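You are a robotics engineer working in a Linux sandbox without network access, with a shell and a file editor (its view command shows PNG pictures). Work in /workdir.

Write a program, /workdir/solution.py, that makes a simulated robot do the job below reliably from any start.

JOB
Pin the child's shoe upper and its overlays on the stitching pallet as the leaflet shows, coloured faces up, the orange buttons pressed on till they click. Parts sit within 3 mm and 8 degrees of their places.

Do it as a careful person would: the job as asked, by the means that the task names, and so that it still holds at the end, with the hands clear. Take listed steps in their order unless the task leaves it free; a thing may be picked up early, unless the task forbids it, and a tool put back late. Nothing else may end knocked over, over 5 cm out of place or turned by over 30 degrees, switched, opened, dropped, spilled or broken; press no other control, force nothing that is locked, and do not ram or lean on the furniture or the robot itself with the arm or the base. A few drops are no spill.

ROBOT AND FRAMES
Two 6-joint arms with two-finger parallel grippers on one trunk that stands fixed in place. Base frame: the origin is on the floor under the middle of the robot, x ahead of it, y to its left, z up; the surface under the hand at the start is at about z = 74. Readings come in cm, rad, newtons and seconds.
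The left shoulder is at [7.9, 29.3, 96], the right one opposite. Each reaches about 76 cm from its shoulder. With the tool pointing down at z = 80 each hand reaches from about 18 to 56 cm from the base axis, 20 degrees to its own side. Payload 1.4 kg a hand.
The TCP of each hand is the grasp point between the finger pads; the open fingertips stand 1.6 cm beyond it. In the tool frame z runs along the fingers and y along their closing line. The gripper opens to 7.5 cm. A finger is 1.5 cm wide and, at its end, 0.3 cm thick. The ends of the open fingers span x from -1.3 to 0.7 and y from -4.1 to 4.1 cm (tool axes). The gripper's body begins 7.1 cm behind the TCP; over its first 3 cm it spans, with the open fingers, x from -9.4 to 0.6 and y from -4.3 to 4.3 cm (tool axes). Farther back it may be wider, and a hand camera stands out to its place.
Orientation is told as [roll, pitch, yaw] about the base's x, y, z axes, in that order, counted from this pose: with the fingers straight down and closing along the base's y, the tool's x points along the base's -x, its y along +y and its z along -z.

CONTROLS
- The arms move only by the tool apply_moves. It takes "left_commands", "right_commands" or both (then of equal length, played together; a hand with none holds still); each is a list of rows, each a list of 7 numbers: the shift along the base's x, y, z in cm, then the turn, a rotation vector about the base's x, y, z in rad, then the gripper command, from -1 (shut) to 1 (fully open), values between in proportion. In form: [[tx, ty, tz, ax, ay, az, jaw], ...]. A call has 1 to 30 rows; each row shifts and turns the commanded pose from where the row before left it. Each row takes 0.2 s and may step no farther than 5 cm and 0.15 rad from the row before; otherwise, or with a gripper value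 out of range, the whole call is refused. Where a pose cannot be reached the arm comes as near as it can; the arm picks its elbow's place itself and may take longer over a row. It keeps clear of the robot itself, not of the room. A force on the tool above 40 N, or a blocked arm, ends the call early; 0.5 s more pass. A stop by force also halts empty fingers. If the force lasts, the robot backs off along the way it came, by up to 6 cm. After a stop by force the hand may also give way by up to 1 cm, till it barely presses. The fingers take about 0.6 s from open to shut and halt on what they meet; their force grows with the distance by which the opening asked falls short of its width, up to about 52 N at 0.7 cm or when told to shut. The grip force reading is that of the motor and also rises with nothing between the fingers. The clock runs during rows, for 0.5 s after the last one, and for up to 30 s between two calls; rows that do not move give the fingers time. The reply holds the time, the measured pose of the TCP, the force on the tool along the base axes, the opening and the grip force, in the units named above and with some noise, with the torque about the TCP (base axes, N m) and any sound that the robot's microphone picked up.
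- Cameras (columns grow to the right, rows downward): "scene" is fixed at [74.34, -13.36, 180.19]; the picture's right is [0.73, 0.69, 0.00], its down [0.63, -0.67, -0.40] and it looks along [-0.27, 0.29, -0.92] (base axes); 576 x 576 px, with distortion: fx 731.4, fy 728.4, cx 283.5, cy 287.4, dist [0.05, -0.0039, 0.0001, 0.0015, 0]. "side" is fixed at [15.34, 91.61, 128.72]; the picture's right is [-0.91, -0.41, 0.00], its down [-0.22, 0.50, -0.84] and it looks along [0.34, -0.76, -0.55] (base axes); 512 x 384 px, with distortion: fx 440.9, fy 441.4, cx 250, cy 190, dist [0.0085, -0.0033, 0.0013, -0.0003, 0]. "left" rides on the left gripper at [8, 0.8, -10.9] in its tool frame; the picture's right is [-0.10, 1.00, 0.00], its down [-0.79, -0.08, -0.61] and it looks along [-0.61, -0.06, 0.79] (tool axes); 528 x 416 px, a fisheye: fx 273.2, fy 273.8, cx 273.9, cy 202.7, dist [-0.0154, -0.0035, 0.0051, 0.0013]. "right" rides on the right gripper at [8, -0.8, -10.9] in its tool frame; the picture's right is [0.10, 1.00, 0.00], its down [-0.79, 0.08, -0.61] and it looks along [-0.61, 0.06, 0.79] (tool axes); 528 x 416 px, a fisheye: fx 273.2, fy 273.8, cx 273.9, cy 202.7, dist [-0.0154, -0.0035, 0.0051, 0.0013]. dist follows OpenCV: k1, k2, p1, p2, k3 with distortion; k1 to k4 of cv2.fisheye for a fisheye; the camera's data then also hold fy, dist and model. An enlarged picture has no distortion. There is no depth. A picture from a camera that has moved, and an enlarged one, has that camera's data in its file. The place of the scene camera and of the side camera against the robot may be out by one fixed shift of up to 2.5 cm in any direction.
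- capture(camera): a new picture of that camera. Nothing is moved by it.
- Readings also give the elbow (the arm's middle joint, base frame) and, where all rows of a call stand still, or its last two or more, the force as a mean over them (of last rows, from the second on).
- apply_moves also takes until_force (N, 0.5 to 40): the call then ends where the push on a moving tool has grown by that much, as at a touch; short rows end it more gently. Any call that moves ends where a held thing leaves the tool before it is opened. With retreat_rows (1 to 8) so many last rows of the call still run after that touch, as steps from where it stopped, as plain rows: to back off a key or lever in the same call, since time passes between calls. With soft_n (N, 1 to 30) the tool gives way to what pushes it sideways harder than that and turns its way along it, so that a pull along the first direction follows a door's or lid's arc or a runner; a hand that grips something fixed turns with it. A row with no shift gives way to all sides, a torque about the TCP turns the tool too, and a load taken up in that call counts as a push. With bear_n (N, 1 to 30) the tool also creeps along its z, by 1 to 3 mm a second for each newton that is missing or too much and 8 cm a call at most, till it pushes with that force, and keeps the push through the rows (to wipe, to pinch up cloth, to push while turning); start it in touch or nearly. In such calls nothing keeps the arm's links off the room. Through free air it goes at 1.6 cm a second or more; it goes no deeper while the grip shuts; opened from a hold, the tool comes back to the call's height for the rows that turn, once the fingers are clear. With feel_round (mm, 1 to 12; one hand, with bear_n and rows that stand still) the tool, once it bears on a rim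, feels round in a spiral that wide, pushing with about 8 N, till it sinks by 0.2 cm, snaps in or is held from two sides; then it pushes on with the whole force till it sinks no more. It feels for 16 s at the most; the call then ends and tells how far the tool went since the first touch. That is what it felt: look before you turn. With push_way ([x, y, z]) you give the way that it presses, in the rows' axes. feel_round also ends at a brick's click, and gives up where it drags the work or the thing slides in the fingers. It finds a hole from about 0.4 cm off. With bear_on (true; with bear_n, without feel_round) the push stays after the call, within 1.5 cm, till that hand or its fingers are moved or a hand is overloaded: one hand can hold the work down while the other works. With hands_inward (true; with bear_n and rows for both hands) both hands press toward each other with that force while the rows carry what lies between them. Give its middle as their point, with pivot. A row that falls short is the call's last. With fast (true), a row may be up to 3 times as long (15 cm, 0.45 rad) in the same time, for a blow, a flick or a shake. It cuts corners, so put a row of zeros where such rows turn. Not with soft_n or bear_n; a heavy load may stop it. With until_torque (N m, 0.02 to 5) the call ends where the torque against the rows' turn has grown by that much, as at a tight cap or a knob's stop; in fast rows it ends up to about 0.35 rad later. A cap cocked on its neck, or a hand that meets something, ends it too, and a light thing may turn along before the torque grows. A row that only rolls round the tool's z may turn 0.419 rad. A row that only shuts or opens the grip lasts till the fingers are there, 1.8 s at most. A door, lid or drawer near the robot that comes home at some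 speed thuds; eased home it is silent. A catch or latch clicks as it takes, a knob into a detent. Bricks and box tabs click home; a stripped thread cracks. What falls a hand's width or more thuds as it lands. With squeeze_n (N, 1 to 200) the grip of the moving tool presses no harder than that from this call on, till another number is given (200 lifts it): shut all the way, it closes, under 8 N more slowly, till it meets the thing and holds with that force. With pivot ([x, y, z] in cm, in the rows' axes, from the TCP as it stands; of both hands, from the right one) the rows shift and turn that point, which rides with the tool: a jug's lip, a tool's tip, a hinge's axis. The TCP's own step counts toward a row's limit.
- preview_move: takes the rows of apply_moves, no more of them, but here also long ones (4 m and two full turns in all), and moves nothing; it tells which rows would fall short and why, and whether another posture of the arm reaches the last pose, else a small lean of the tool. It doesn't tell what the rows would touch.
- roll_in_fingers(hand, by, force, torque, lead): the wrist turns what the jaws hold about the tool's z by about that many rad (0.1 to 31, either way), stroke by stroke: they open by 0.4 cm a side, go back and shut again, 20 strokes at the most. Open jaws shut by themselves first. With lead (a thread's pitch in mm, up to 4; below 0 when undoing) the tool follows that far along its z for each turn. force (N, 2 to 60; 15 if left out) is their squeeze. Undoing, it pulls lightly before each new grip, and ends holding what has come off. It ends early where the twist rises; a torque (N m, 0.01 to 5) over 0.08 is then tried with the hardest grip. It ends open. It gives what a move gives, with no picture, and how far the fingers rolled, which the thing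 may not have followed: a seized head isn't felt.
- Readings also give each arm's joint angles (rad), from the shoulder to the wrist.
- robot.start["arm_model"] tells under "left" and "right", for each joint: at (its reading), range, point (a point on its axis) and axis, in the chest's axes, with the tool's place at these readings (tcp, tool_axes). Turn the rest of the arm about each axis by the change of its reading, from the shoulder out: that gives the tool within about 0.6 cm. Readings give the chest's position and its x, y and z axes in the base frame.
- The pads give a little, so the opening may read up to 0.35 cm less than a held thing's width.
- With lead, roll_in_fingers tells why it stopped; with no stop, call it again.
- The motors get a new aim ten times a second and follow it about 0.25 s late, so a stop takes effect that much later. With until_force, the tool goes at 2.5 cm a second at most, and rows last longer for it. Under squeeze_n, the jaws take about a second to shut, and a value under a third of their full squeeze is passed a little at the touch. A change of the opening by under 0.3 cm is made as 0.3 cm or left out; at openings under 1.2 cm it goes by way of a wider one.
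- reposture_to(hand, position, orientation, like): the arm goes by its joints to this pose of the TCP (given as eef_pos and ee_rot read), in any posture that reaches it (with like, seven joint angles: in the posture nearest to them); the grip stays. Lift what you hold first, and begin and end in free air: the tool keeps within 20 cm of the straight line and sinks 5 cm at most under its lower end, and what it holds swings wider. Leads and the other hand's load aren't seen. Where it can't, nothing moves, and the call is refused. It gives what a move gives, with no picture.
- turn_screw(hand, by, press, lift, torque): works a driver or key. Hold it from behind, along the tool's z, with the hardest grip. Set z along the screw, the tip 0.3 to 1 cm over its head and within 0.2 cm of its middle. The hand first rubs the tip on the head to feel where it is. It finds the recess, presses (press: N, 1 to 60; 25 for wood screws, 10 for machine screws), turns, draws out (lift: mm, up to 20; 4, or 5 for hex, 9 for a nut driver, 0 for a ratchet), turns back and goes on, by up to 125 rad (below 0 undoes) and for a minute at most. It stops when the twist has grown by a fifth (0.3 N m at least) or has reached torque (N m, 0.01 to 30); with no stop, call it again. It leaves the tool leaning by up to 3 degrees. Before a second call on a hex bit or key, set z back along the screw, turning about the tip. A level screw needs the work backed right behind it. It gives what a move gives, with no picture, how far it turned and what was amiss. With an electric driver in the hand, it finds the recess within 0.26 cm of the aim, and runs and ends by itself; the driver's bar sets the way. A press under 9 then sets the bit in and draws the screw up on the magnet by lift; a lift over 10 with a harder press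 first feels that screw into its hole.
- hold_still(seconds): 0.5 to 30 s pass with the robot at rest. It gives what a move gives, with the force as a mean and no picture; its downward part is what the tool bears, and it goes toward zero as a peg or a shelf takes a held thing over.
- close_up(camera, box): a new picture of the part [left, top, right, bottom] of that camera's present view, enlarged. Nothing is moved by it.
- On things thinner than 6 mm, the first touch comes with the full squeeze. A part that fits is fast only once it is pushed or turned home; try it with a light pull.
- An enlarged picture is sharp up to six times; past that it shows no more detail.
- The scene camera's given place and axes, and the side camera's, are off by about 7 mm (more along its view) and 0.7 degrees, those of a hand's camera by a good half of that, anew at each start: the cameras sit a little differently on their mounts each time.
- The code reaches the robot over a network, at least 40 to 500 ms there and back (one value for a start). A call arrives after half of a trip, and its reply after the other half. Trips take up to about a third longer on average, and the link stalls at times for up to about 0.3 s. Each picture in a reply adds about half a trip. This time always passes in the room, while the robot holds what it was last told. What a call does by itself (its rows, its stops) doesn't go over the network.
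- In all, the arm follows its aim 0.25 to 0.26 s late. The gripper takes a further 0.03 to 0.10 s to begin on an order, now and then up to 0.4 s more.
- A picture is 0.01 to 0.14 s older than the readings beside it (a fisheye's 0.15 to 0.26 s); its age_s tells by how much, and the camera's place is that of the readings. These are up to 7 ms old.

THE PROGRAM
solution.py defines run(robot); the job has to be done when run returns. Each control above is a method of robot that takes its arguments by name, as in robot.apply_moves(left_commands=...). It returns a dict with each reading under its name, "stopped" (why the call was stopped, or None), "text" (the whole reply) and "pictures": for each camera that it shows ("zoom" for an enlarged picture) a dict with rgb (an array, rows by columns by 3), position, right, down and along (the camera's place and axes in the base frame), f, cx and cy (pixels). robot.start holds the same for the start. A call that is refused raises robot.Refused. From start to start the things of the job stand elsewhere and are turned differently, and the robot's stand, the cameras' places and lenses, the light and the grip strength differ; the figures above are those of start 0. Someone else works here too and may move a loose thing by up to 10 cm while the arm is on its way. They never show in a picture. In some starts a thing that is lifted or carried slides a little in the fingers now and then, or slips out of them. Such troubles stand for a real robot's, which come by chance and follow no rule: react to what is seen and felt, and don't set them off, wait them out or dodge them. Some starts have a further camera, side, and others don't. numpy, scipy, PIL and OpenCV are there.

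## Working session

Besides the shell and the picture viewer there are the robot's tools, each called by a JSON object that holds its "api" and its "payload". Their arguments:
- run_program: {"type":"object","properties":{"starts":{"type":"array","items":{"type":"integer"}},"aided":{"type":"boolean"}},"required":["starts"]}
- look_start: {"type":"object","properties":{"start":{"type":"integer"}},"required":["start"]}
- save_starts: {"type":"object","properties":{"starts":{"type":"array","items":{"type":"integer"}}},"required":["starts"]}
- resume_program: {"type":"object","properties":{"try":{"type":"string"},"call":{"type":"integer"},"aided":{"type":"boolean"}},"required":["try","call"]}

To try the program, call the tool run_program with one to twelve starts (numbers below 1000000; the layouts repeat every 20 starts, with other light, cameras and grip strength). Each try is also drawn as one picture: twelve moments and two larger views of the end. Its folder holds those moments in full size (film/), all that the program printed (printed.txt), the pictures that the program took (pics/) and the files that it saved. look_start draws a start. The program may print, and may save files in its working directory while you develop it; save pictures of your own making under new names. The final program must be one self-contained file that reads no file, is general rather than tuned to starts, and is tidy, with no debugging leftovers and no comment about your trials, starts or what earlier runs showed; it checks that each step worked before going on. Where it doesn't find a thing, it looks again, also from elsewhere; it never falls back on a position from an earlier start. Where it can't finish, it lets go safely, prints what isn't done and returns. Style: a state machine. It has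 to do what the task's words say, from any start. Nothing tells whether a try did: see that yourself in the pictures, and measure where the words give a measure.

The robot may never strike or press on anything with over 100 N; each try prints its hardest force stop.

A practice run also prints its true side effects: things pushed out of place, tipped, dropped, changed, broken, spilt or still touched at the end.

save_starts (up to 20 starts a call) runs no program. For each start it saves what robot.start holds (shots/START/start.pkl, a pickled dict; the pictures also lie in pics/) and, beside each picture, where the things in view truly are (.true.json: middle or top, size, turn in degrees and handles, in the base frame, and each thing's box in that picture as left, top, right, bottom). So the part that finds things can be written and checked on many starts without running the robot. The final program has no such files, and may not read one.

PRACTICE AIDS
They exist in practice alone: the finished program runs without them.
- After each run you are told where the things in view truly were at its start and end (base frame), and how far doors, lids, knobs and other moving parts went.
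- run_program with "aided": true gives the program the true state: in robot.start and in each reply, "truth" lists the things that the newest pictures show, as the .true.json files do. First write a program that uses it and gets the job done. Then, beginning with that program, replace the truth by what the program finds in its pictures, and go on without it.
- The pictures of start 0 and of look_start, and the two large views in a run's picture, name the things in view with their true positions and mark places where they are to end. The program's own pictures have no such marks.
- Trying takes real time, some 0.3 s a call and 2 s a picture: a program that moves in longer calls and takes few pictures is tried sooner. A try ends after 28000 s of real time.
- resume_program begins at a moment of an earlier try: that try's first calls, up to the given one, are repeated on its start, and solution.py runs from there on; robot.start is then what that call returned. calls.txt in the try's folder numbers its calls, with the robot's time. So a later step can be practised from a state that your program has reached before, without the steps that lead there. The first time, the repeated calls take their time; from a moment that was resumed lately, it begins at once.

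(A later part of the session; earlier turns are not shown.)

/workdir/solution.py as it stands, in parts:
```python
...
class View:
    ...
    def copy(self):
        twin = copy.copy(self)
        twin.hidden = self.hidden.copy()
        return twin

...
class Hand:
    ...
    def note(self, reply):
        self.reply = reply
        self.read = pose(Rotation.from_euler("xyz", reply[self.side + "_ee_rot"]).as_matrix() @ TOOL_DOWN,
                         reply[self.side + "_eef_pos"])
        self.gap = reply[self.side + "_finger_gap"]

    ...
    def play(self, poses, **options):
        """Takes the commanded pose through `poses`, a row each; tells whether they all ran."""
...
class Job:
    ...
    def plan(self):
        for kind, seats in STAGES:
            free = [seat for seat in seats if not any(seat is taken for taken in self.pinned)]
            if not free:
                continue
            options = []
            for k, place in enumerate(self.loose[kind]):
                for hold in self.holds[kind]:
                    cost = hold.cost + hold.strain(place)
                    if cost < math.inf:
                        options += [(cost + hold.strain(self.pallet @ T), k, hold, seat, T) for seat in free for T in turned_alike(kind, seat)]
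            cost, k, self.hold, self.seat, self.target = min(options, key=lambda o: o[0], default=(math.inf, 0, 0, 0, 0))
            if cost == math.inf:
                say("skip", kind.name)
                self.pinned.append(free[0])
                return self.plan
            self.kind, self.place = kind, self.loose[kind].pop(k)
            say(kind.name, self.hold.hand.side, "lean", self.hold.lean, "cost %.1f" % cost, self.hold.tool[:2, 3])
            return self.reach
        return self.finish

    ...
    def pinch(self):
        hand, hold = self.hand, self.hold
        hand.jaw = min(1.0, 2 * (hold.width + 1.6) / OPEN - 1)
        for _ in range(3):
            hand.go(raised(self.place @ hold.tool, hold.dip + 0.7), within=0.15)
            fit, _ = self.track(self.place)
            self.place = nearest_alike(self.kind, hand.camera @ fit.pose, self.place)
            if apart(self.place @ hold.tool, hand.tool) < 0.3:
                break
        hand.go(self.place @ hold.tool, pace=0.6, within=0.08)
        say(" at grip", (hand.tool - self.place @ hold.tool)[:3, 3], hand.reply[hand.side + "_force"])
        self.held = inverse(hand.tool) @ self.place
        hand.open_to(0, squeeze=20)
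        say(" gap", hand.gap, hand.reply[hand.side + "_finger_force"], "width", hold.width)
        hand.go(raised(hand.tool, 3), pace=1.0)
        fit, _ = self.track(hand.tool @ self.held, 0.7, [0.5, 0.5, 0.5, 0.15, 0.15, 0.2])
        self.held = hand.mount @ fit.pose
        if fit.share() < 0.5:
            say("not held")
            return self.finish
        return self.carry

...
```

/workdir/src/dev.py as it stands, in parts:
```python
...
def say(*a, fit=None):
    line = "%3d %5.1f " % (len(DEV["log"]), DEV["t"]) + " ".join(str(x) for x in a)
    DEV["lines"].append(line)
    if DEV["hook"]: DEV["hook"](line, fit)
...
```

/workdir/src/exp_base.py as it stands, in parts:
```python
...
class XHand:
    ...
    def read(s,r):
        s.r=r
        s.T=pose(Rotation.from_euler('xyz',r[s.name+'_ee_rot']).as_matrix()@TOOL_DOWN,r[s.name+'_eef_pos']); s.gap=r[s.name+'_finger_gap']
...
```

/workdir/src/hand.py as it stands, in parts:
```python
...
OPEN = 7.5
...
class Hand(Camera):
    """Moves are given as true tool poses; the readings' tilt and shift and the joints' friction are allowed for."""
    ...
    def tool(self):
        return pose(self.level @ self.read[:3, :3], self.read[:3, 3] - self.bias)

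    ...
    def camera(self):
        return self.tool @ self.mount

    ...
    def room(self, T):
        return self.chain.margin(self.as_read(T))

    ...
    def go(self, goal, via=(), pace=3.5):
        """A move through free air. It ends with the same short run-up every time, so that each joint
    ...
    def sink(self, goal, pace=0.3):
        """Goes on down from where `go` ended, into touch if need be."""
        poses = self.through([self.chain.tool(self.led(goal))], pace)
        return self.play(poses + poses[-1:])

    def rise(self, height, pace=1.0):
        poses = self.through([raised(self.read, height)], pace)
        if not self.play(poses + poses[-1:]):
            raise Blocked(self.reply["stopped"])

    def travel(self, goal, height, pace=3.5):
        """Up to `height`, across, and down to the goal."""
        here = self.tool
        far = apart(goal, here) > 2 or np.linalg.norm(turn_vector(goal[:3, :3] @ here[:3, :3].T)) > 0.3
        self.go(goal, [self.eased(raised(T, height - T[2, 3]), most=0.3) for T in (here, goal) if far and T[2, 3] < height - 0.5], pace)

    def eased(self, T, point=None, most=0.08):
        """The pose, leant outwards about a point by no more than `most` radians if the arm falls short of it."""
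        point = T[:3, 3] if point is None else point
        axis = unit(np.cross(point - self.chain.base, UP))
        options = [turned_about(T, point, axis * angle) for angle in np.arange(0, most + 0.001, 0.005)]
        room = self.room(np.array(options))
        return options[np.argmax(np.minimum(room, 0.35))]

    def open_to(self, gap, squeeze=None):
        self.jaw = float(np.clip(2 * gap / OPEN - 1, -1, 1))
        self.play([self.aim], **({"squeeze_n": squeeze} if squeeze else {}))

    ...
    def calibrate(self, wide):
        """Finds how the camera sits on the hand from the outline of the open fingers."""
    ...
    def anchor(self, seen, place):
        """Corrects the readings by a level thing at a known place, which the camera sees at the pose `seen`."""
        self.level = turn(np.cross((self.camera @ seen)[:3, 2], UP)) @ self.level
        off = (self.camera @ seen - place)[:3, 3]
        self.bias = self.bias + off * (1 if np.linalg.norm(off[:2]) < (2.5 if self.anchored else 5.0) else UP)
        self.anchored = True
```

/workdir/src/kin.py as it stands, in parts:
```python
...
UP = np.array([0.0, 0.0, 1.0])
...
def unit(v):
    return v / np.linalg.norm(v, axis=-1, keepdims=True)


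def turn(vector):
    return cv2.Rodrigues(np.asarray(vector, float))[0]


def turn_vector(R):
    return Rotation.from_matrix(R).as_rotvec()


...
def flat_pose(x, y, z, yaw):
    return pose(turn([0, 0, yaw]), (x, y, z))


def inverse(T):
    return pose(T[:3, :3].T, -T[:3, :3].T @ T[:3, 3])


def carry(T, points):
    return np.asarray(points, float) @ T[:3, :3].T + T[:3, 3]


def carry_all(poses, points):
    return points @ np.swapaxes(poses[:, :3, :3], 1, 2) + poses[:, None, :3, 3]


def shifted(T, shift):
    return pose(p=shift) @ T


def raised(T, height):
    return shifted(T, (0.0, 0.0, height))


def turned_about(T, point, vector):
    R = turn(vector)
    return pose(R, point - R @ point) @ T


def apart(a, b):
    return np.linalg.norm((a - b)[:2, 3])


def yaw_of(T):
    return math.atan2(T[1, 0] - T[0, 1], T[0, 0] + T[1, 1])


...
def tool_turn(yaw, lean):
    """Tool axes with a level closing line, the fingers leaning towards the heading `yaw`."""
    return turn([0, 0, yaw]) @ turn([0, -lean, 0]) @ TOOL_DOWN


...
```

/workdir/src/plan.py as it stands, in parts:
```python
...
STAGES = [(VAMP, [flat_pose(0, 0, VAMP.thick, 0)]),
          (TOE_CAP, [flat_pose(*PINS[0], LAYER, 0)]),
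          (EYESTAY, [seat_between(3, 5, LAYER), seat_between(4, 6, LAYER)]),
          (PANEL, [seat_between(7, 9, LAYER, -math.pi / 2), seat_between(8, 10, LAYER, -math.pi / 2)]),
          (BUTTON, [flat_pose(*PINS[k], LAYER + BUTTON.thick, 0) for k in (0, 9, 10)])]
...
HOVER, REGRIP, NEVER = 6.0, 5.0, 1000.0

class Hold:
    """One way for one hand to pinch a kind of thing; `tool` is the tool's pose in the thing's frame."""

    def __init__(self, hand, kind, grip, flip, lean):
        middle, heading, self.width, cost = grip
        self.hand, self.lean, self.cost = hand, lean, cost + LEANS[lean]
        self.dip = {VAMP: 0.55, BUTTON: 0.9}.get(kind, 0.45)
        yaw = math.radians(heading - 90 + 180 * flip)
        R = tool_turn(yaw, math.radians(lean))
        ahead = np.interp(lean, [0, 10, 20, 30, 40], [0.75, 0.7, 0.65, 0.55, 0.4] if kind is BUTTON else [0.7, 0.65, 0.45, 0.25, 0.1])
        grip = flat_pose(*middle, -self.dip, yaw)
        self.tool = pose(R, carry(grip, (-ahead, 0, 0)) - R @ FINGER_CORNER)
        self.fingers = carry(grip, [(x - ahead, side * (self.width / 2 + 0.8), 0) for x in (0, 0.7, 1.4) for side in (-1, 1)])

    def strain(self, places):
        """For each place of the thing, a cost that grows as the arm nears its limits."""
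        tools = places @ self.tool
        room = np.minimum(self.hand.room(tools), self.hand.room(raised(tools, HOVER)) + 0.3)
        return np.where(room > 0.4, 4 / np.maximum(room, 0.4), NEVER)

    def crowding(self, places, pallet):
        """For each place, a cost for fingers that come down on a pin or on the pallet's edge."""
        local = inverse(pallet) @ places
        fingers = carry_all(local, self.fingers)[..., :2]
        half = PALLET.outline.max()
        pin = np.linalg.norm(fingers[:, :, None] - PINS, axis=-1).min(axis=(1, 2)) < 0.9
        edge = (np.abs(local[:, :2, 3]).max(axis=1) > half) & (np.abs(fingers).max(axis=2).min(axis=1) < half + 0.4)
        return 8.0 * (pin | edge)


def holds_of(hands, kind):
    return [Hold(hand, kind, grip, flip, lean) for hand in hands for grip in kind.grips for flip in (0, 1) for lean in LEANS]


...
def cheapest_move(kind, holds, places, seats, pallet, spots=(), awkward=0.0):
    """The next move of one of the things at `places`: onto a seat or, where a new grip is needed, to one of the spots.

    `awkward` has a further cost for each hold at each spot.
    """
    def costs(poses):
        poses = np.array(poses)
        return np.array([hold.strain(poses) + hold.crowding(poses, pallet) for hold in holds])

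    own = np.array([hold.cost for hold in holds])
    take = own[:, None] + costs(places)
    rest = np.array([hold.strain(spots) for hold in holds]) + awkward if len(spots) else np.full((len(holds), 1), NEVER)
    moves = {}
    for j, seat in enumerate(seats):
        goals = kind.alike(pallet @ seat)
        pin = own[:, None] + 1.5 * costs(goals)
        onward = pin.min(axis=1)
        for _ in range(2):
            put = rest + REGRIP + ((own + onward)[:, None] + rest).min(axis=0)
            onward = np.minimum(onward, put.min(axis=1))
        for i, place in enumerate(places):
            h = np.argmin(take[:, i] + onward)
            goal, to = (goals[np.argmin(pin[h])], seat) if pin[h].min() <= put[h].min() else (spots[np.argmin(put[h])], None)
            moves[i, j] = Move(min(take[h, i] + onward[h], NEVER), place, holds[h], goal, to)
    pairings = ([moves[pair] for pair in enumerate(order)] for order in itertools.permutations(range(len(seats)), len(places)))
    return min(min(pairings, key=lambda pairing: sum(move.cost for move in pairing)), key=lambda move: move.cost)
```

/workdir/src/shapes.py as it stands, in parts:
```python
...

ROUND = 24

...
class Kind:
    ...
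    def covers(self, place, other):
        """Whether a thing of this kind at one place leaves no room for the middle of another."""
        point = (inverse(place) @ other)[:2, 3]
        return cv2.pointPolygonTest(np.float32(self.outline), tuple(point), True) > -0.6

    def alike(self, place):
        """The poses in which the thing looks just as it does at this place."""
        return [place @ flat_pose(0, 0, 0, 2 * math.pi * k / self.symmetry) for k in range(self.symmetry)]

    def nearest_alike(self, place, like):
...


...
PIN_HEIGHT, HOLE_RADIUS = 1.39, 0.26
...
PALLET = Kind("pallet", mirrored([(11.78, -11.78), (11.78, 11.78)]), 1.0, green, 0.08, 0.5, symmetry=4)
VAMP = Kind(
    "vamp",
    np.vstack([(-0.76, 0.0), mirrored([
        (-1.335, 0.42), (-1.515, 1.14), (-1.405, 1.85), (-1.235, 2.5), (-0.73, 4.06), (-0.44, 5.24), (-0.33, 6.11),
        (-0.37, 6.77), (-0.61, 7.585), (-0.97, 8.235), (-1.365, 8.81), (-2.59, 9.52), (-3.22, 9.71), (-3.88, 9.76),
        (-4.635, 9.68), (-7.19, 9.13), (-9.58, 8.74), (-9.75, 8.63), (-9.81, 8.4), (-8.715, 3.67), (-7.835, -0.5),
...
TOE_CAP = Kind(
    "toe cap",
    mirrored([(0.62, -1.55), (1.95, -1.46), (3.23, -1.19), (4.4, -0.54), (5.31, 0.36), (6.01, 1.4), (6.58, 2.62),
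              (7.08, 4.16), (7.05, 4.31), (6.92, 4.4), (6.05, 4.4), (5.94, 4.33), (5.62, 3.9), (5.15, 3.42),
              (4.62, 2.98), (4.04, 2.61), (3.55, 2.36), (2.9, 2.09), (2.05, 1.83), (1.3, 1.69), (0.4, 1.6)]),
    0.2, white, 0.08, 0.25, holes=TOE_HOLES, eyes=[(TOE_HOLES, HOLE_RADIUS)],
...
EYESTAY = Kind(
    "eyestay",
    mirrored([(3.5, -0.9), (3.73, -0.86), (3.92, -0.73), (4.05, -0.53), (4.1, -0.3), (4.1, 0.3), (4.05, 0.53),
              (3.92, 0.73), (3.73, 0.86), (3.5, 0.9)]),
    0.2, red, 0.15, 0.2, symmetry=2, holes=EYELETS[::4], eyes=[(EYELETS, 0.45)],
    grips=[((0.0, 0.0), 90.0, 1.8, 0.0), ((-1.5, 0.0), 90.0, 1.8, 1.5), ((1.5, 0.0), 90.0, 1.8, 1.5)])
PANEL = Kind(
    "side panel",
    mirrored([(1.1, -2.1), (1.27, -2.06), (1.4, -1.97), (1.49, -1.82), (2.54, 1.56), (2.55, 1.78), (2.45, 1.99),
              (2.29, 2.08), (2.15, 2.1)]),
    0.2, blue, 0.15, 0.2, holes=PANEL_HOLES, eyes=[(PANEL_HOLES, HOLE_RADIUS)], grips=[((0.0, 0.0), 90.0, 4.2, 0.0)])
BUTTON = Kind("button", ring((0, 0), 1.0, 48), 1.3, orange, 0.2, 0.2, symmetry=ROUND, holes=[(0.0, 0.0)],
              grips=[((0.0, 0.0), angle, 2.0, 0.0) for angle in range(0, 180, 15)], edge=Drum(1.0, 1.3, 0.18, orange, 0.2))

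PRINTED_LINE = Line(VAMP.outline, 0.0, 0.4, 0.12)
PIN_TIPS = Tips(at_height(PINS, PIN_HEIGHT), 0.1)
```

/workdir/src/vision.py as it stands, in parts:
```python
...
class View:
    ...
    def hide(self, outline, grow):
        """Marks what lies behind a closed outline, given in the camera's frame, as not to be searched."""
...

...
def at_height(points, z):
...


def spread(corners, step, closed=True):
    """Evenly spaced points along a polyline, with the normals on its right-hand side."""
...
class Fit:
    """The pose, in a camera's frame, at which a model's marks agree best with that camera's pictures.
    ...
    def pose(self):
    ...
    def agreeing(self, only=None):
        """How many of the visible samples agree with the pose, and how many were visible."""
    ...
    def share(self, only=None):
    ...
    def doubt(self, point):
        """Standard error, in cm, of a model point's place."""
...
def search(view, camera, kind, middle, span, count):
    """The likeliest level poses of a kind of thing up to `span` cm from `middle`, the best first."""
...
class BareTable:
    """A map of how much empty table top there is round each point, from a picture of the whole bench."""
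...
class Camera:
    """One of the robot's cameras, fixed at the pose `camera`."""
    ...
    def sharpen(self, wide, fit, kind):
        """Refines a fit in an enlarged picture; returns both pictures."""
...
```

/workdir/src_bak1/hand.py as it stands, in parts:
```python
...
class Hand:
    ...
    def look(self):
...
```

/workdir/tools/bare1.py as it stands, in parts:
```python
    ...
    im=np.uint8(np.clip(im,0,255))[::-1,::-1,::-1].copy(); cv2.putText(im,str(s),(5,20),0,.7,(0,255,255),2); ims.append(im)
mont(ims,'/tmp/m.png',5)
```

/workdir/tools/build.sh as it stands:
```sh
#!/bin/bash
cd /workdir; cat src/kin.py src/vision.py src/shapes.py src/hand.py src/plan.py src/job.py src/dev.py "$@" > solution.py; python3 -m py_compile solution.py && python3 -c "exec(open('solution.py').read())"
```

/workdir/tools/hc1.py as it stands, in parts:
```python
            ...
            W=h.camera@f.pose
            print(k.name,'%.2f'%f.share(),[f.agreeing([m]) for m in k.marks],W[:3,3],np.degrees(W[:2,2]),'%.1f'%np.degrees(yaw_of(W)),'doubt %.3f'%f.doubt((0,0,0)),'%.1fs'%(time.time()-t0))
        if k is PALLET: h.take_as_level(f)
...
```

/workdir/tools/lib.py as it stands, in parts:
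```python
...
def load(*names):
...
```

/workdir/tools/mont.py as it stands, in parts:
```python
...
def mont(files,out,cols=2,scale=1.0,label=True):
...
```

```bash
cd /workdir && python3 - <<'E'
p='src/plan.py'; s=open(p).read()
s=s.replace('''class Hold:
''','''def outward(hand, place):
    return unit((place[:3, 3] - hand.chain.base) * [1, 1, 0])


def tilt_allowed(hand, kind, place):
    """How far a thing may be tipped towards the arm and still go onto its pins."""
    return min(0.05 if kind is BUTTON else 0.26, 0.7 / np.ptp(carry(place, kind.rims[0]) @ outward(hand, place)))


def tipped(hand, kind, place, share):
    return turned_about(place, place[:3, 3], np.cross(outward(hand, place), UP) * share * tilt_allowed(hand, kind, place))


class Hold:
''')
old=s[s.index("    def costs(poses):"):s.index("        onward = pin.min(axis=1)")]
new='''    def costs(poses, share=0.0):
        leant = {hand: np.array([tipped(hand, kind, T, share) for T in poses]) for hand in {hold.hand for hold in holds}}
        return np.array([hold.strain(leant[hold.hand]) + hold.crowding(leant[hold.hand], pallet) for hold in holds])

    own = np.array([hold.cost for hold in holds])
    take = own[:, None] + costs(places)
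    rest = np.array([hold.strain(spots) for hold in holds]) + awkward if len(spots) else np.full((len(holds), 1), NEVER)
    moves = {}
    for j, seat in enumerate(seats):
        goals = kind.alike(pallet @ seat)
        pin = own[:, None] + 1.5 * np.minimum(costs(goals), 5.0 + costs(goals, 0.8))
'''
s=s.replace(old,new); open(p,'w').write(s)
p='src/shapes.py'; s=open(p).read()
s=s.replace("grips=[((0.0, 0.0), 90.0, 4.2, 0.0)])","\n    grips=[((0.0, 0.0), 90.0, 4.2, 0.0), ((0.0, 1.67), 0.0, 5.1, 4.0)])").replace(" \n    grips=[((0.0, 0.0), 90.0, 4.2","\n    grips=[((0.0, 0.0), 90.0, 4.2")
s=s.replace("ROUND = 24","ROUND = 12")
s=s.replace("grips=[((0.0, 0.0), angle, 2.0, 0.0) for angle in range(0, 180, 15)]","grips=[((0.0, 0.0), angle, 2.0, 0.0) for angle in range(0, 180, 15)]")
open(p,'w').write(s)
E
cat > src/job.py <<'E'


# ---------------------------------------------------------------- the job

TABLE = 74.0
BENCH, BENCH_SPAN = (47.0, 10.0), (28.0, 50.0)
TOP = {PALLET: 1.0, VAMP: 2.1, TOE_CAP: 1.8, EYESTAY: 1.8, PANEL: 1.8, BUTTON: 1.3}
LYING = [0.7, 0.7, 0.7, 0.05, 0.05, 0.1]
ASKEW = [0.7, 0.7, 0.7, 0.25, 0.25, 0.25]
FROM_AFAR = [0.5, 0.5, 0.3, 0.01, 0.01, 0.1]
NUDGES = [(0.0, 0.0), (0.0, 0.0), (0.13, 0.0), (-0.07, 0.11), (-0.07, -0.11)]
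ROUNDS = 12


class Job:
    """A state machine: each state is a method that does one step, checks it and returns the next state."""

    def __init__(self, robot):
        self.robot = robot
        self.scene = Camera(robot, "scene")
        self.hands = [Hand(robot, side) for side in ("left", "right")]
        self.holds = {kind: holds_of(self.hands, kind) for kind, _ in STAGES}
        self.parked = set()
        self.todo = [(kind, seat) for kind, seats in STAGES for seat in seats]
        self.pinned, self.missed = [], []
        self.pallet = self.hand = self.held = None
        self.rounds = 0

    def run(self):
        state = self.survey
        while state:
            say(state.__name__)
            try:
                state = state()
            except (Blocked, self.robot.Refused) as reason:
                print(f"{state.__name__} was stopped: {reason}")
                say("STOPPED", reason)
                state = None if state == self.finish else self.retry(self.let_go)

    def retry(self, state):
        """Counts a round that has pinned nothing."""
        self.rounds += 1
        return state if self.rounds <= ROUNDS else self.finish

    @property
    def kind(self):
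        return self.todo[0][0]

    @property
    def seats(self):
        return [seat for kind, seat in self.todo if kind is self.kind]

    def park(self, hand):
        if hand not in self.parked:
            heading = math.copysign(1.45, hand.chain.base[1])
            spot = hand.chain.base + 27 * np.array([math.cos(heading), math.sin(heading), 0])
            hand.travel(pose(tool_turn(0.6 * heading, 0), (*spot[:2], TABLE + 23)), TABLE + 14, 4.5)
            self.parked.add(hand)

    def use(self, hand):
        for other in self.hands:
            if other is not hand:
                self.park(other)
        self.parked.discard(hand)
        self.hand = hand

    # ---- finding things

    def spot(self, eye, wide, kind, middle, span, wanted, shunned=()):
        """The places of things of a kind that a picture shows and an enlarged picture confirms."""
        tops = {TOP[kind]} if eye is self.scene or kind is PALLET else {kind.thick, max(TOP[kind], kind.thick + 1.4)}
        slack = FROM_AFAR if eye is self.scene else LYING
        fits = [Fit([wide], kind.marks, inverse(eye.camera) @ T, slack, 0.7) for top in tops
                for T in search(wide, eye.camera, kind, (*middle, TABLE + top), span, wanted + len(shunned) + 2)]
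        places, tried = [], list(shunned)
        for fit in sorted(fits, key=Fit.share, reverse=True):
            if len(places) < wanted and fit.share() > 0.3 and not any(kind.covers(T, eye.camera @ fit.pose) for T in tried):
                rough = fit.share()
                eye.sharpen(wide, fit, kind)
                tried.append(eye.camera @ fit.pose)
                say(" spot", kind.name, tried[-1][:3, 3], "%.0f" % np.degrees(yaw_of(tried[-1])), "%.2f %.2f" % (rough, fit.share()))
                if fit.share() > 0.6:
                    places.append(tried[-1])
        return places

    def taken(self):
        return [self.pallet @ seat for kind, seat in self.pinned if kind is self.kind]

    def survey_pallet(self, wide):
        """Finds the pallet in the scene picture and lays the frame of the work by it."""
        slack = [1.0, 1.0, 2.0, 0.02, 0.02, 0.05]
        fit = max((Fit([wide], PALLET.marks, inverse(wide.place) @ T, slack, 1.0)
                   for T in search(wide, wide.place, PALLET, (*BENCH, TABLE + 1), BENCH_SPAN, 3)), key=Fit.share, default=None)
        if not fit:
            return False
        close = self.scene.sharpen(wide, fit, PALLET)[1]
        seen = fit.pose
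        say(" scene pallet", (wide.place @ seen)[:3, 3], "%.2f" % fit.share())
        if fit.share() < 0.5:
            return False
        if self.pallet is None:
            lines = [Fit([close], [PRINTED_LINE], T, [0.2, 0.2, 0.2, 0.005, 0.005, 0.01], 0.3) for T in PALLET.alike(seen)]
            say(" lines", [round(f.share(), 2) for f in lines])
            seen = max(lines, key=Fit.share).guess
        else:
            seen = PALLET.nearest_alike(seen, inverse(wide.place) @ self.pallet)
        self.pallet = flat_pose(*(wide.place @ seen)[:2, 3], TABLE + 1, yaw_of(wide.place @ seen))
        self.scene.camera = self.pallet @ inverse(seen)
        return True

    def see_pallet(self, views):
        """Measures the pallet with the working hand's camera; tells whether it was seen."""
        hand = self.hand
        fit = Fit(views[:1], PALLET.marks, inverse(hand.camera) @ self.pallet, LYING, 1.0)
        if fit.share() < 0.7:
            fit = max([fit] + [Fit(views[:1], PALLET.marks, inverse(hand.camera) @ T, LYING, 1.0)
                               for T in search(views[0], hand.camera, PALLET, self.pallet[:3, 3], 14, 4)], key=Fit.share)
        marks = [PALLET.edge, PIN_TIPS] + ([] if self.pinned else [PRINTED_LINE])
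        fit = Fit(views, marks, PALLET.nearest_alike(fit.pose, inverse(hand.camera) @ self.pallet), [0.3] * 3 + [0.02] * 3, 0.2)
        say(" pallet", (hand.camera @ fit.pose)[:3, 3], [fit.agreeing([m]) for m in marks], "doubt %.3f" % fit.doubt((0, 0, 1)), fit=fit)
        if fit.share([PALLET.edge]) < 0.55 or fit.doubt((0, 0, 1)) > 0.1:
            return False
        hand.anchor(fit.pose, self.pallet)
        self.pallet = hand.camera @ fit.pose
        return True

    def track(self, guess):
        """The present part near a guess, in the camera's frame, or None; and the pictures."""
        hand, kind = self.hand, self.kind
        wide, guess = hand.look(), inverse(hand.camera) @ guess
        fit = Fit([wide], kind.marks, guess, LYING, 0.5)
        if fit.share() < 0.75:
            starts = [guess @ pose(turn(r), p) for r in [(0, 0, 0), (0.2, 0, 0), (-0.2, 0, 0), (0, 0.2, 0), (0, -0.2, 0)]
                      for p in [(0, 0, 0), (0.8, 0, 0), (-0.8, 0, 0), (0, 0.8, 0), (0, -0.8, 0)]]
            fit = max([fit] + [Fit([wide], kind.marks, T, ASKEW, 0.8) for T in starts], key=Fit.share)
        views = hand.sharpen(wide, fit, kind)
        say(" part", (hand.camera @ fit.pose)[:3, 3], "tilt", np.degrees((hand.camera @ fit.pose)[:2, 2]).round(1), "moved", hand.camera[:3, :3] @ (fit.pose - guess)[:3, 3], [fit.agreeing([m]) for m in kind.marks], "doubt %.3f" % fit.doubt((0, 0, 0)), fit=fit)
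        if fit.share() < 0.55:
            return None, views
        seen = kind.nearest_alike(fit.pose, guess)
        for view in views:
            for rim in kind.rims:
                view.hide(carry(seen, rim), 0.08)
        return seen, views

    def see_held(self):
        """Measures how the part sits in the fingers; gives the pictures, or None if it has gone."""
        hand = self.hand
        seen, views = self.track(hand.tool @ self.held) if hand.gap > 1.0 else (None, None)
        if seen is None:
            return None
        self.held = hand.mount @ seen
        return views

    def offsets(self, place):
        """How far the worst hole is beside its pin, and the holes' heights over the pins' tips."""
        holes = carry(inverse(self.pallet) @ place, self.kind.holes)
        miss = (holes - carry(self.target, self.kind.holes))[:, :2]
        say(" miss", miss[np.argmax(np.linalg.norm(miss, axis=1))], "mean", miss.mean(axis=0), "z", holes[:, 2].min().round(2), holes[:, 2].max().round(2))
        return miss, holes[:, 2] - PIN_HEIGHT

    def over_pins(self, height, nudge=(0.0, 0.0)):
        """The tool pose that has the held part's holes this far above the pins' tips."""
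        kind, hand = self.kind, self.hand
        seat = self.pallet @ shifted(self.target, (*nudge, PIN_HEIGHT + kind.thick + height - self.target[2, 3]))
        if kind is BUTTON:
            seat = kind.nearest_alike(seat, seat @ self.hold.tool @ self.held)
        return hand.eased(seat @ inverse(self.held), carry(seat, kind.holes.mean(axis=0)), tilt_allowed(hand, kind, seat))

    # ---- states: looking and planning

    def survey(self):
        for hand in self.hands:
            self.park(hand)
        wide = self.scene.look()
        if not self.survey_pallet(wide):
            return self.retry(self.survey)
        border = carry(self.pallet, at_height(spread(1.13 * PALLET.outline, 1.0)[0], 0))
        self.table = BareTable(wide, self.scene.camera, TABLE, border)
        self.places = self.spot(self.scene, wide, self.kind, BENCH, BENCH_SPAN, len(self.seats), self.taken() + self.missed)
        if not all(hand.anchored for hand in self.hands):
            return self.study
        return self.plan if self.places else self.scan

    def look_from(self, hand, heading, radius, height):
        self.use(hand)
        hand.jaw = 1.0
        spot = hand.chain.base + radius * np.array([math.cos(heading), math.sin(heading), 0])
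        hand.travel(pose(tool_turn(heading, 0.1), (*spot[:2], TABLE + height)), TABLE + 14, 4.5)
        if not hand.calibrated:
            hand.calibrate(hand.look())
            say(" mount", hand.calibrated, hand.mount[:3, 3])
        return hand.look()

    def study(self):
        """Each hand measures its camera's mount on its fingers, and its readings on the pallet."""
        for hand in reversed(self.hands):
            if not hand.anchored:
                x, y = (self.pallet[:3, 3] - hand.chain.base)[:2]
                wide = self.look_from(hand, math.atan2(y, x), min(math.hypot(x, y) - 2 - self.rounds, 46), 13)
                if not (hand.calibrated and self.see_pallet([wide])):
                    return self.retry(self.survey)
                say(" bias", hand.bias, np.degrees(turn_vector(hand.level)))
        return self.plan if self.places else self.scan

    def scan(self):
        """Looks for the next part with the hands' cameras."""
        self.missed = []
        for hand in self.hands:
            for heading, radius in itertools.product((0.5, 0.0, -0.5), (26, 44)):
                wide = self.look_from(hand, heading * np.sign(hand.chain.base[1]), radius, 15)
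                self.places = self.spot(hand, wide, self.kind, carry(hand.tool, (0, 0, 15))[:2], 15, len(self.seats), self.taken())
                if self.places:
                    return self.plan
        self.rounds += ROUNDS // 3
        return self.retry(self.survey)

    def resting_spots(self):
        """Where the present part can be put down for a new grip, and what each hold costs there."""
        kind = self.kind
        if kind is VAMP:
            place = self.places[0]
            return np.array([turned_about(place, place[:3, 3], (0, 0, angle)) for angle in np.arange(0.3, 6.1, 0.15)]), 0.0
        spots = self.table.spots(kind, TABLE + kind.thick, self.pallet[:2, 3] * [1, 0.5] - [8, 0], 24)
        clear = np.array([self.table.room(carry_all(spots, hold.fingers)) > 0.4 for hold in self.holds[kind]])
        return spots, np.where(clear, 0.6 / np.clip(self.table.room(carry_all(spots, kind.rims[0])), 0.25, 2.0), NEVER)

    def plan(self):
        task = self.kind, self.holds[self.kind], self.places, self.seats, self.pallet
        move = cheapest_move(*task)
        if move.cost > REGRIP + 4:
            move = cheapest_move(*task, *self.resting_spots())
        say(" move", self.kind.name, move.hold.hand.name, "lean", move.hold.lean, "width", move.hold.width, "cost %.1f" % move.cost, move.place[:2, 3], "->", move.goal[:2, 3], move.seat is not None)
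        if move.cost >= NEVER:
            print(f"The {self.kind.name} or its place is out of reach.")
            return self.finish
        _, self.place, self.hold, self.goal, self.seat = move
        self.target = inverse(self.pallet) @ self.goal
        return self.reach

    # ---- states: taking a part

    def reach(self):
        hand, kind = self.hold.hand, self.kind
        self.use(hand)
        hand.jaw = 1.0
        hand.travel(hand.eased(raised(self.place @ self.hold.tool, HOVER)), TABLE + 11, 4.5)
        found = self.spot(hand, hand.look(), kind, self.place[:2, 3], 2.5, 1, self.taken())
        if not found:
            self.missed.append(self.place)
            return self.retry(self.survey)
        self.place = kind.nearest_alike(found[0], self.place)
        if hand.room(hand.eased(self.place @ self.hold.tool)) < 0.1:
            self.places = [self.place]
            return self.retry(self.plan)
        return self.pinch

    def pinch(self):
        hand, hold = self.hand, self.hold
        hand.jaw = min(1.0, 2 * (hold.width + 1.5) / OPEN - 1)
        grip = hand.eased(self.place @ hold.tool)
        for _ in range(4):
            hand.go(raised(grip, hold.dip + 0.7))
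            seen, _ = self.track(self.place)
            if seen is None:
                return self.retry(self.let_go)
            self.place = hand.camera @ seen
            grip = hand.eased(self.place @ hold.tool)
            if apart(grip, hand.tool) < 0.25:
                break
        hand.sink(grip)
        say(" at grip", (hand.tool - grip)[:3, 3], hand.reply[hand.name + "_force"])
        self.held = inverse(hand.tool) @ self.place
        hand.open_to(0, squeeze=20)
        say(" gap", hand.gap, hand.reply[hand.name + "_finger_force"], "width", hold.width)
        if abs(hand.gap - hold.width) > 0.6:
            return self.retry(self.let_go)
        hand.rise(2.2)
        if self.see_held() is None:
            return self.retry(self.let_go)
        self.attempt = 0
        return self.lay if self.seat is None else self.bring

    def lay(self):
        """Puts the part down at the goal, to be taken anew."""
        hand = self.hand
        hand.travel(hand.eased(raised(self.goal @ inverse(self.held), 3.0)), hand.tool[2, 3] + 1.0, 2.5)
        views = self.see_held()
        if views is None:
            return self.retry(self.let_go)
        self.see_pallet(views)
        hand.go(hand.eased(raised(self.goal @ inverse(self.held), 1.0)))
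        hand.sink(hand.eased(raised(self.goal @ inverse(self.held), 0.05)))
        say(" laid", (hand.tool @ self.held - self.goal)[:3, 3], hand.reply[hand.name + "_force"])
        return self.retry(self.let_go)

    def put_back(self):
        self.hand.rise(2.0)
        self.goal = self.place
        return self.lay

    def let_go(self):
        """Opens the fingers where they are and lifts them clear."""
        if self.held is not None:
            self.hand.open_to(max(self.hand.gap + 1.0, self.hold.width + 0.8))
            self.held = None
        self.hand.rise(3.0)
        return self.survey

    # ---- states: pinning it

    def bring(self):
        goal = self.over_pins(2.0)
        self.hand.travel(goal, max(goal[2, 3] + 0.8, self.hand.tool[2, 3]), 2.5)
        return self.align

    def align(self):
        """Steers the holes over the pins by the hand's camera."""
        hand, nudge = self.hand, NUDGES[self.attempt]
        for step in range(10):
            views = self.see_held()
            if views is None:
                return self.retry(self.let_go)
            if not self.see_pallet(views):
                return self.put_back
            miss, heights = self.offsets(hand.tool @ self.held)
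            if np.linalg.norm(miss - nudge, axis=1).max() < 0.07 + 0.01 * step and heights.min() < 0.5:
                break
            goal = self.over_pins(0.25 + np.ptp(heights) / 2 if heights.min() < 1.3 else 0.8, nudge)
            if hand.room(goal) < 0.0:
                return self.put_back
            hand.travel(goal, goal[2, 3] + 2.0, 2.5)
        return self.lower

    def lower(self):
        hand = self.hand
        hand.sink(self.over_pins(-0.55, NUDGES[self.attempt]))
        say(" force", hand.reply[hand.name + "_force"], hand.reply["stopped"], (hand.tool - self.over_pins(-0.55))[:3, 3])
        views = self.see_held()
        if views is None:
            return self.release
        self.see_pallet(views)
        miss, heights = self.offsets(hand.tool @ self.held)
        if heights.max() < -0.2 and np.linalg.norm(miss, axis=1).max() < 0.25:
            return self.press if self.kind is BUTTON else self.release
        self.attempt += 1
        if self.attempt == len(NUDGES):
            return self.put_back
        hand.rise(1.2)
        return self.align

    def press(self):
        return self.release

    def release(self):
        """Lets the part slide down its pins and checks that it lies on its seat."""
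        hand, kind = self.hand, self.kind
        hand.open_to(self.hold.width + 0.8)
        self.held = None
        hand.rise(3.0)
        seen, views = self.track(self.pallet @ self.target)
        if seen is None or not self.see_pallet(views):
            return self.retry(self.survey)
        self.place = hand.camera @ seen
        miss, heights = self.offsets(self.place)
        if np.linalg.norm(miss, axis=1).max() > 0.3 or heights.max() > -0.45:
            return self.retry(self.pinch)
        self.pinned.append((kind, self.seat))
        self.todo = [step for step in self.todo if step[1] is not self.seat]
        self.rounds, self.missed = 0, []
        say("PINNED", kind.name)
        return self.survey if self.todo else self.finish

    def finish(self):
        if self.held is not None:
            self.let_go()
        for kind, _ in self.todo:
            print(f"Not done: the {kind.name} is not pinned.")
        for hand in self.hands:
            self.park(hand)


def run(robot):
    Job(robot).run()
E
python3 - <<'E'
p='/workdir/src/hand.py'; s=open(p).read()
print(s[s.index("    def travel"):s.index("    def open_to")])
E
tools/build.sh && timeout 500 python3 tools/plan3.py 0 11 12 17
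```

```text
    def travel(self, goal, height, pace=3.5):
        """Up to `height`, across, and down to the goal."""
        here = self.tool
        far = apart(goal, here) > 2 or np.linalg.norm(turn_vector(goal[:3, :3] @ here[:3, :3].T)) > 0.3
        self.go(goal, [self.eased(raised(T, height - T[2, 3]), most=0.3) for T in (here, goal) if far and T[2, 3] < height - 0.5], pace)

    def eased(self, T, point=None, most=0.08):
        """The pose, leant outwards about a point by no more than `most` radians if the arm falls short of it."""
        point = T[:3, 3] if point is None else point
        axis = unit(np.cross(point - self.chain.base, UP))
        options = [turned_about(T, point, axis * angle) for angle in np.arange(0, most + 0.001, 0.005)]
        room = self.room(np.array(options))
        return options[np.argmax(np.minimum(room, 0.35))]


0 va:l10/2 to:l41/15 ey:l10/2 ey:l20/2 si:l20/3 si:l36/7 bu:l10/1 bu:l10/2 bu:l10/2 8s
11 va:l20/3 to:r36/17>(37,16) to:l20/3 ey:l0/3 ey:l20/12 si:l20/3 si:l36/18 bu:l10/2 bu:l20/3 bu:l36/7 11s
12 va:l10/9>(52,41) va:l20/2 to:r28/18>(36,-1) to:l28/8 ey:l28/4 ey:l36/7 si:r28/4 si:r20/9>(36,5) si:l10/2 bu:l0/2 bu:l20/2 bu:l28/4 11s
17 va:l20/3 to:r36/13 ey:l36/8 ey:r36/11 si:r0/12>(38,-9) si:l28/4 si:r41/14 bu:l10/2 bu:l28/4 bu:r36/1000 15s
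```

```bash
cd /workdir && python3 - <<'E'
p='src/job.py'; s=open(p).read()
s=s.replace('''    def press(self):
        return self.release
''','''    def press(self):
        hand = self.hand
        hand.open_to(0, squeeze=200)
        before = hand.tool
        hand.play([hand.aim] * 5, bear_n=22, push_way=[0, 0, -1])
        say(" pressed", (hand.tool - before)[:3, 3], np.degrees(turn_vector(hand.tool[:3, :3] @ before[:3, :3].T)), hand.reply["text"])
        return self.release
''')
open(p,'w').write(s)
E
cat > src/dev.py <<'E'


import pickle, time, traceback, io, zlib, base64
np.set_printoptions(precision=2, suppress=True, linewidth=200)
DEV = {"log": [], "t": 0.0, "lines": [], "hook": None, "states": [], "job": None, "base": 0, "resume": None, "until": None}
KINDS = [PALLET, VAMP, TOE_CAP, EYESTAY, PANEL, BUTTON]
class _P(pickle.Pickler):
    def persistent_id(s, o):
        if isinstance(o, Kind): return KINDS.index(o)
        if isinstance(o, Recorder): return "robot"
    def reducer_override(s, o):
        if type(o) in (Job, Hand, Camera, Chain, Hold, BareTable): return (_make, (type(o).__name__,), o.__dict__ if type(o) is not Hand else dict(o.__dict__, reply=None))
        if o is _make: return (eval, ("__import__('builtins')._dev_make",))
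        return NotImplemented
def _make(name): return object.__new__(globals()[name])
import builtins; builtins._dev_make = _make
def dump_job(job):
    j = copy.copy(job); j.holds = None
    f = io.BytesIO(); _P(f).dump(j); return zlib.compress(f.getvalue())
def load_job(b, robot):
    u = pickle.Unpickler(io.BytesIO(zlib.decompress(b))); u.persistent_load = lambda k: robot if k == "robot" else KINDS[k]
    j = u.load(); j.holds = {kind: holds_of(j.hands, kind) for kind, _ in STAGES}
    for h in j.hands: h.note(robot.start)
    return j
class Done(BaseException): pass
def say(*a, fit=None):
    line = "%3d %5.1f " % (DEV["base"] + len(DEV["log"]), DEV["t"]) + " ".join(str(x) for x in a)
    DEV["lines"].append(line)
    if len(a) == 1 and DEV["job"] and hasattr(Job, str(a[0])):
        try: DEV["states"].append((DEV["base"] + len(DEV["log"]), a[0], dump_job(DEV["job"])))
        except Exception as e: DEV["lines"].append("nodump %r" % e)
    if DEV["hook"]: DEV["hook"](line, fit)
    if DEV["until"] and DEV["until"](line): raise Done()
class Recorder:
    def __init__(s, robot):
        s._r = robot; s.Refused = robot.Refused; s.start = robot.start
        DEV["start"] = s._pack(robot.start)
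    def _pack(s, r):
        r = dict(r)
        r["pictures"] = {k: dict(p, rgb=cv2.imencode(".jpg", p["rgb"][..., ::-1], [cv2.IMWRITE_JPEG_QUALITY, 97, cv2.IMWRITE_JPEG_SAMPLING_FACTOR, cv2.IMWRITE_JPEG_SAMPLING_FACTOR_444])[1]) for k, p in r.get("pictures", {}).items()}
        return r
    def __getattr__(s, name):
        def call(**k):
            r = getattr(s._r, name)(**k)
            DEV["t"] = r.get("t", DEV["t"]); DEV["log"].append((name, k, s._pack(r)))
            return r
        return call
def run(robot):
    try:
        rec = Recorder(robot)
        if DEV["resume"]:
            DEV["base"], state, blob = DEV["resume"]
            job = DEV["job"] = load_job(base64.b64decode(blob), rec)
            job.run(getattr(job, state))
        else:
            job = DEV["job"] = Job(rec)
            job.run(job.survey)
    except Done:
        pass
    except Exception:
        traceback.print_exc(); say(traceback.format_exc(), "")
    finally:
        pickle.dump((DEV["start"], DEV["log"]), open("rec.pkl", "wb"))
        pickle.dump(DEV["states"], open("states.pkl", "wb"))
        open("trace.txt", "w").write("\n".join(DEV["lines"]) + "\n")
E
python3 - <<'E'
p='/workdir/src/job.py'; s=open(p).read()
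s=s.replace('''    def run(self):
        state = self.survey
        while state:''','''    def run(self, state):
        while state:''').replace('''    Job(robot).run()''','''    job = Job(robot)
    job.run(job.survey)''')
open(p,'w').write(s)
E
cat > tools/pics.py <<'E'
from lib import *
import cv2
from mont import mont
st,log=pickle.load(open(f'runs/{sys.argv[1]}/rec.pkl','rb'))
base=int(open(f'runs/{sys.argv[1]}/trace.txt').read().split()[0])
ims=[]
for i in map(int,sys.argv[4:]):
    while not log[i-base-1][2].get('pictures'): i-=1
    im=cv2.imdecode(list(log[i-base-1][2]['pictures'].values())[0]['rgb'],1); cv2.putText(im,str(i),(4,18),0,.6,(0,255,255),2); ims.append(im)
mont(ims,'/tmp/m.png',int(sys.argv[2]),float(sys.argv[3]))
E
cat > tools/fake.py <<'E'
# smoke test without the simulator: scene pictures from a saved start, ideal arms
from lib import *
import cv2
g={}; exec(compile(open('solution.py').read(),'solution.py','exec'),g)
class Stop(Exception): pass
class R:
    Refused=Stop
    def __init__(s,n): s.start=pickle.load(open(f'shots/{n}/start.pkl','rb'))
    def apply_moves(s,**k): return dict(s.start,pictures={},stopped=None)
    def capture(s,camera): return dict(s.start,pictures={camera:s.start['pictures'][camera]})
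    def close_up(s,camera,box): return s.capture(camera)
g['DEV']['hook']=lambda l,f: print(l)
os.makedirs('/tmp/fk',exist_ok=True); r=R(int(sys.argv[1])); os.chdir('/tmp/fk')
g['DEV']['until']=lambda l: len(g['DEV']['lines'])>25
g['run'](r)
E
tools/build.sh && python3 tools/fake.py 3
```

```text
  0   0.0 survey
  4   0.0  scene pallet [50.93 18.93 75.56] 0.96
  4   0.0  lines [0.07, 0.06, 0.05, 0.98]
  5   0.0  spot vamp [54.72 47.41 75.39] -104 0.72 0.74
  5   0.0 study
  9   0.0  mount True [  7.72  -0.53 -11.39]
 10   0.0  pallet [57.02 12.95 74.79] [(84, 86), (0, 22), (59, 204)] doubt 0.161
 10   0.0 survey
 13   0.0  scene pallet [50.93 18.93 75.56] 0.96
 14   0.0  spot vamp [54.72 47.41 75.39] -104 0.72 0.74
 14   0.0 study
 17   0.0  pallet [57.02 12.95 74.79] [(84, 86), (0, 22), (59, 204)] doubt 0.161
 17   0.0 survey
 20   0.0  scene pallet [50.93 18.93 75.56] 0.96
 21   0.0  spot vamp [54.72 47.41 75.39] -104 0.72 0.74
 21   0.0 study
 24   0.0  pallet [57.02 12.95 74.79] [(84, 86), (0, 22), (59, 204)] doubt 0.161
 24   0.0 survey
 27   0.0  scene pallet [50.93 18.93 75.56] 0.96
 28   0.0  spot vamp [54.72 47.41 75.39] -104 0.72 0.74
 28   0.0 study
 31   0.0  pallet [57.02 12.95 74.79] [(84, 86), (0, 22), (59, 204)] doubt 0.161
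 31   0.0 survey
 34   0.0  scene pallet [50.93 18.93 75.56] 0.96
 35   0.0  spot vamp [54.72 47.41 75.39] -104 0.72 0.74
 35   0.0 study
```

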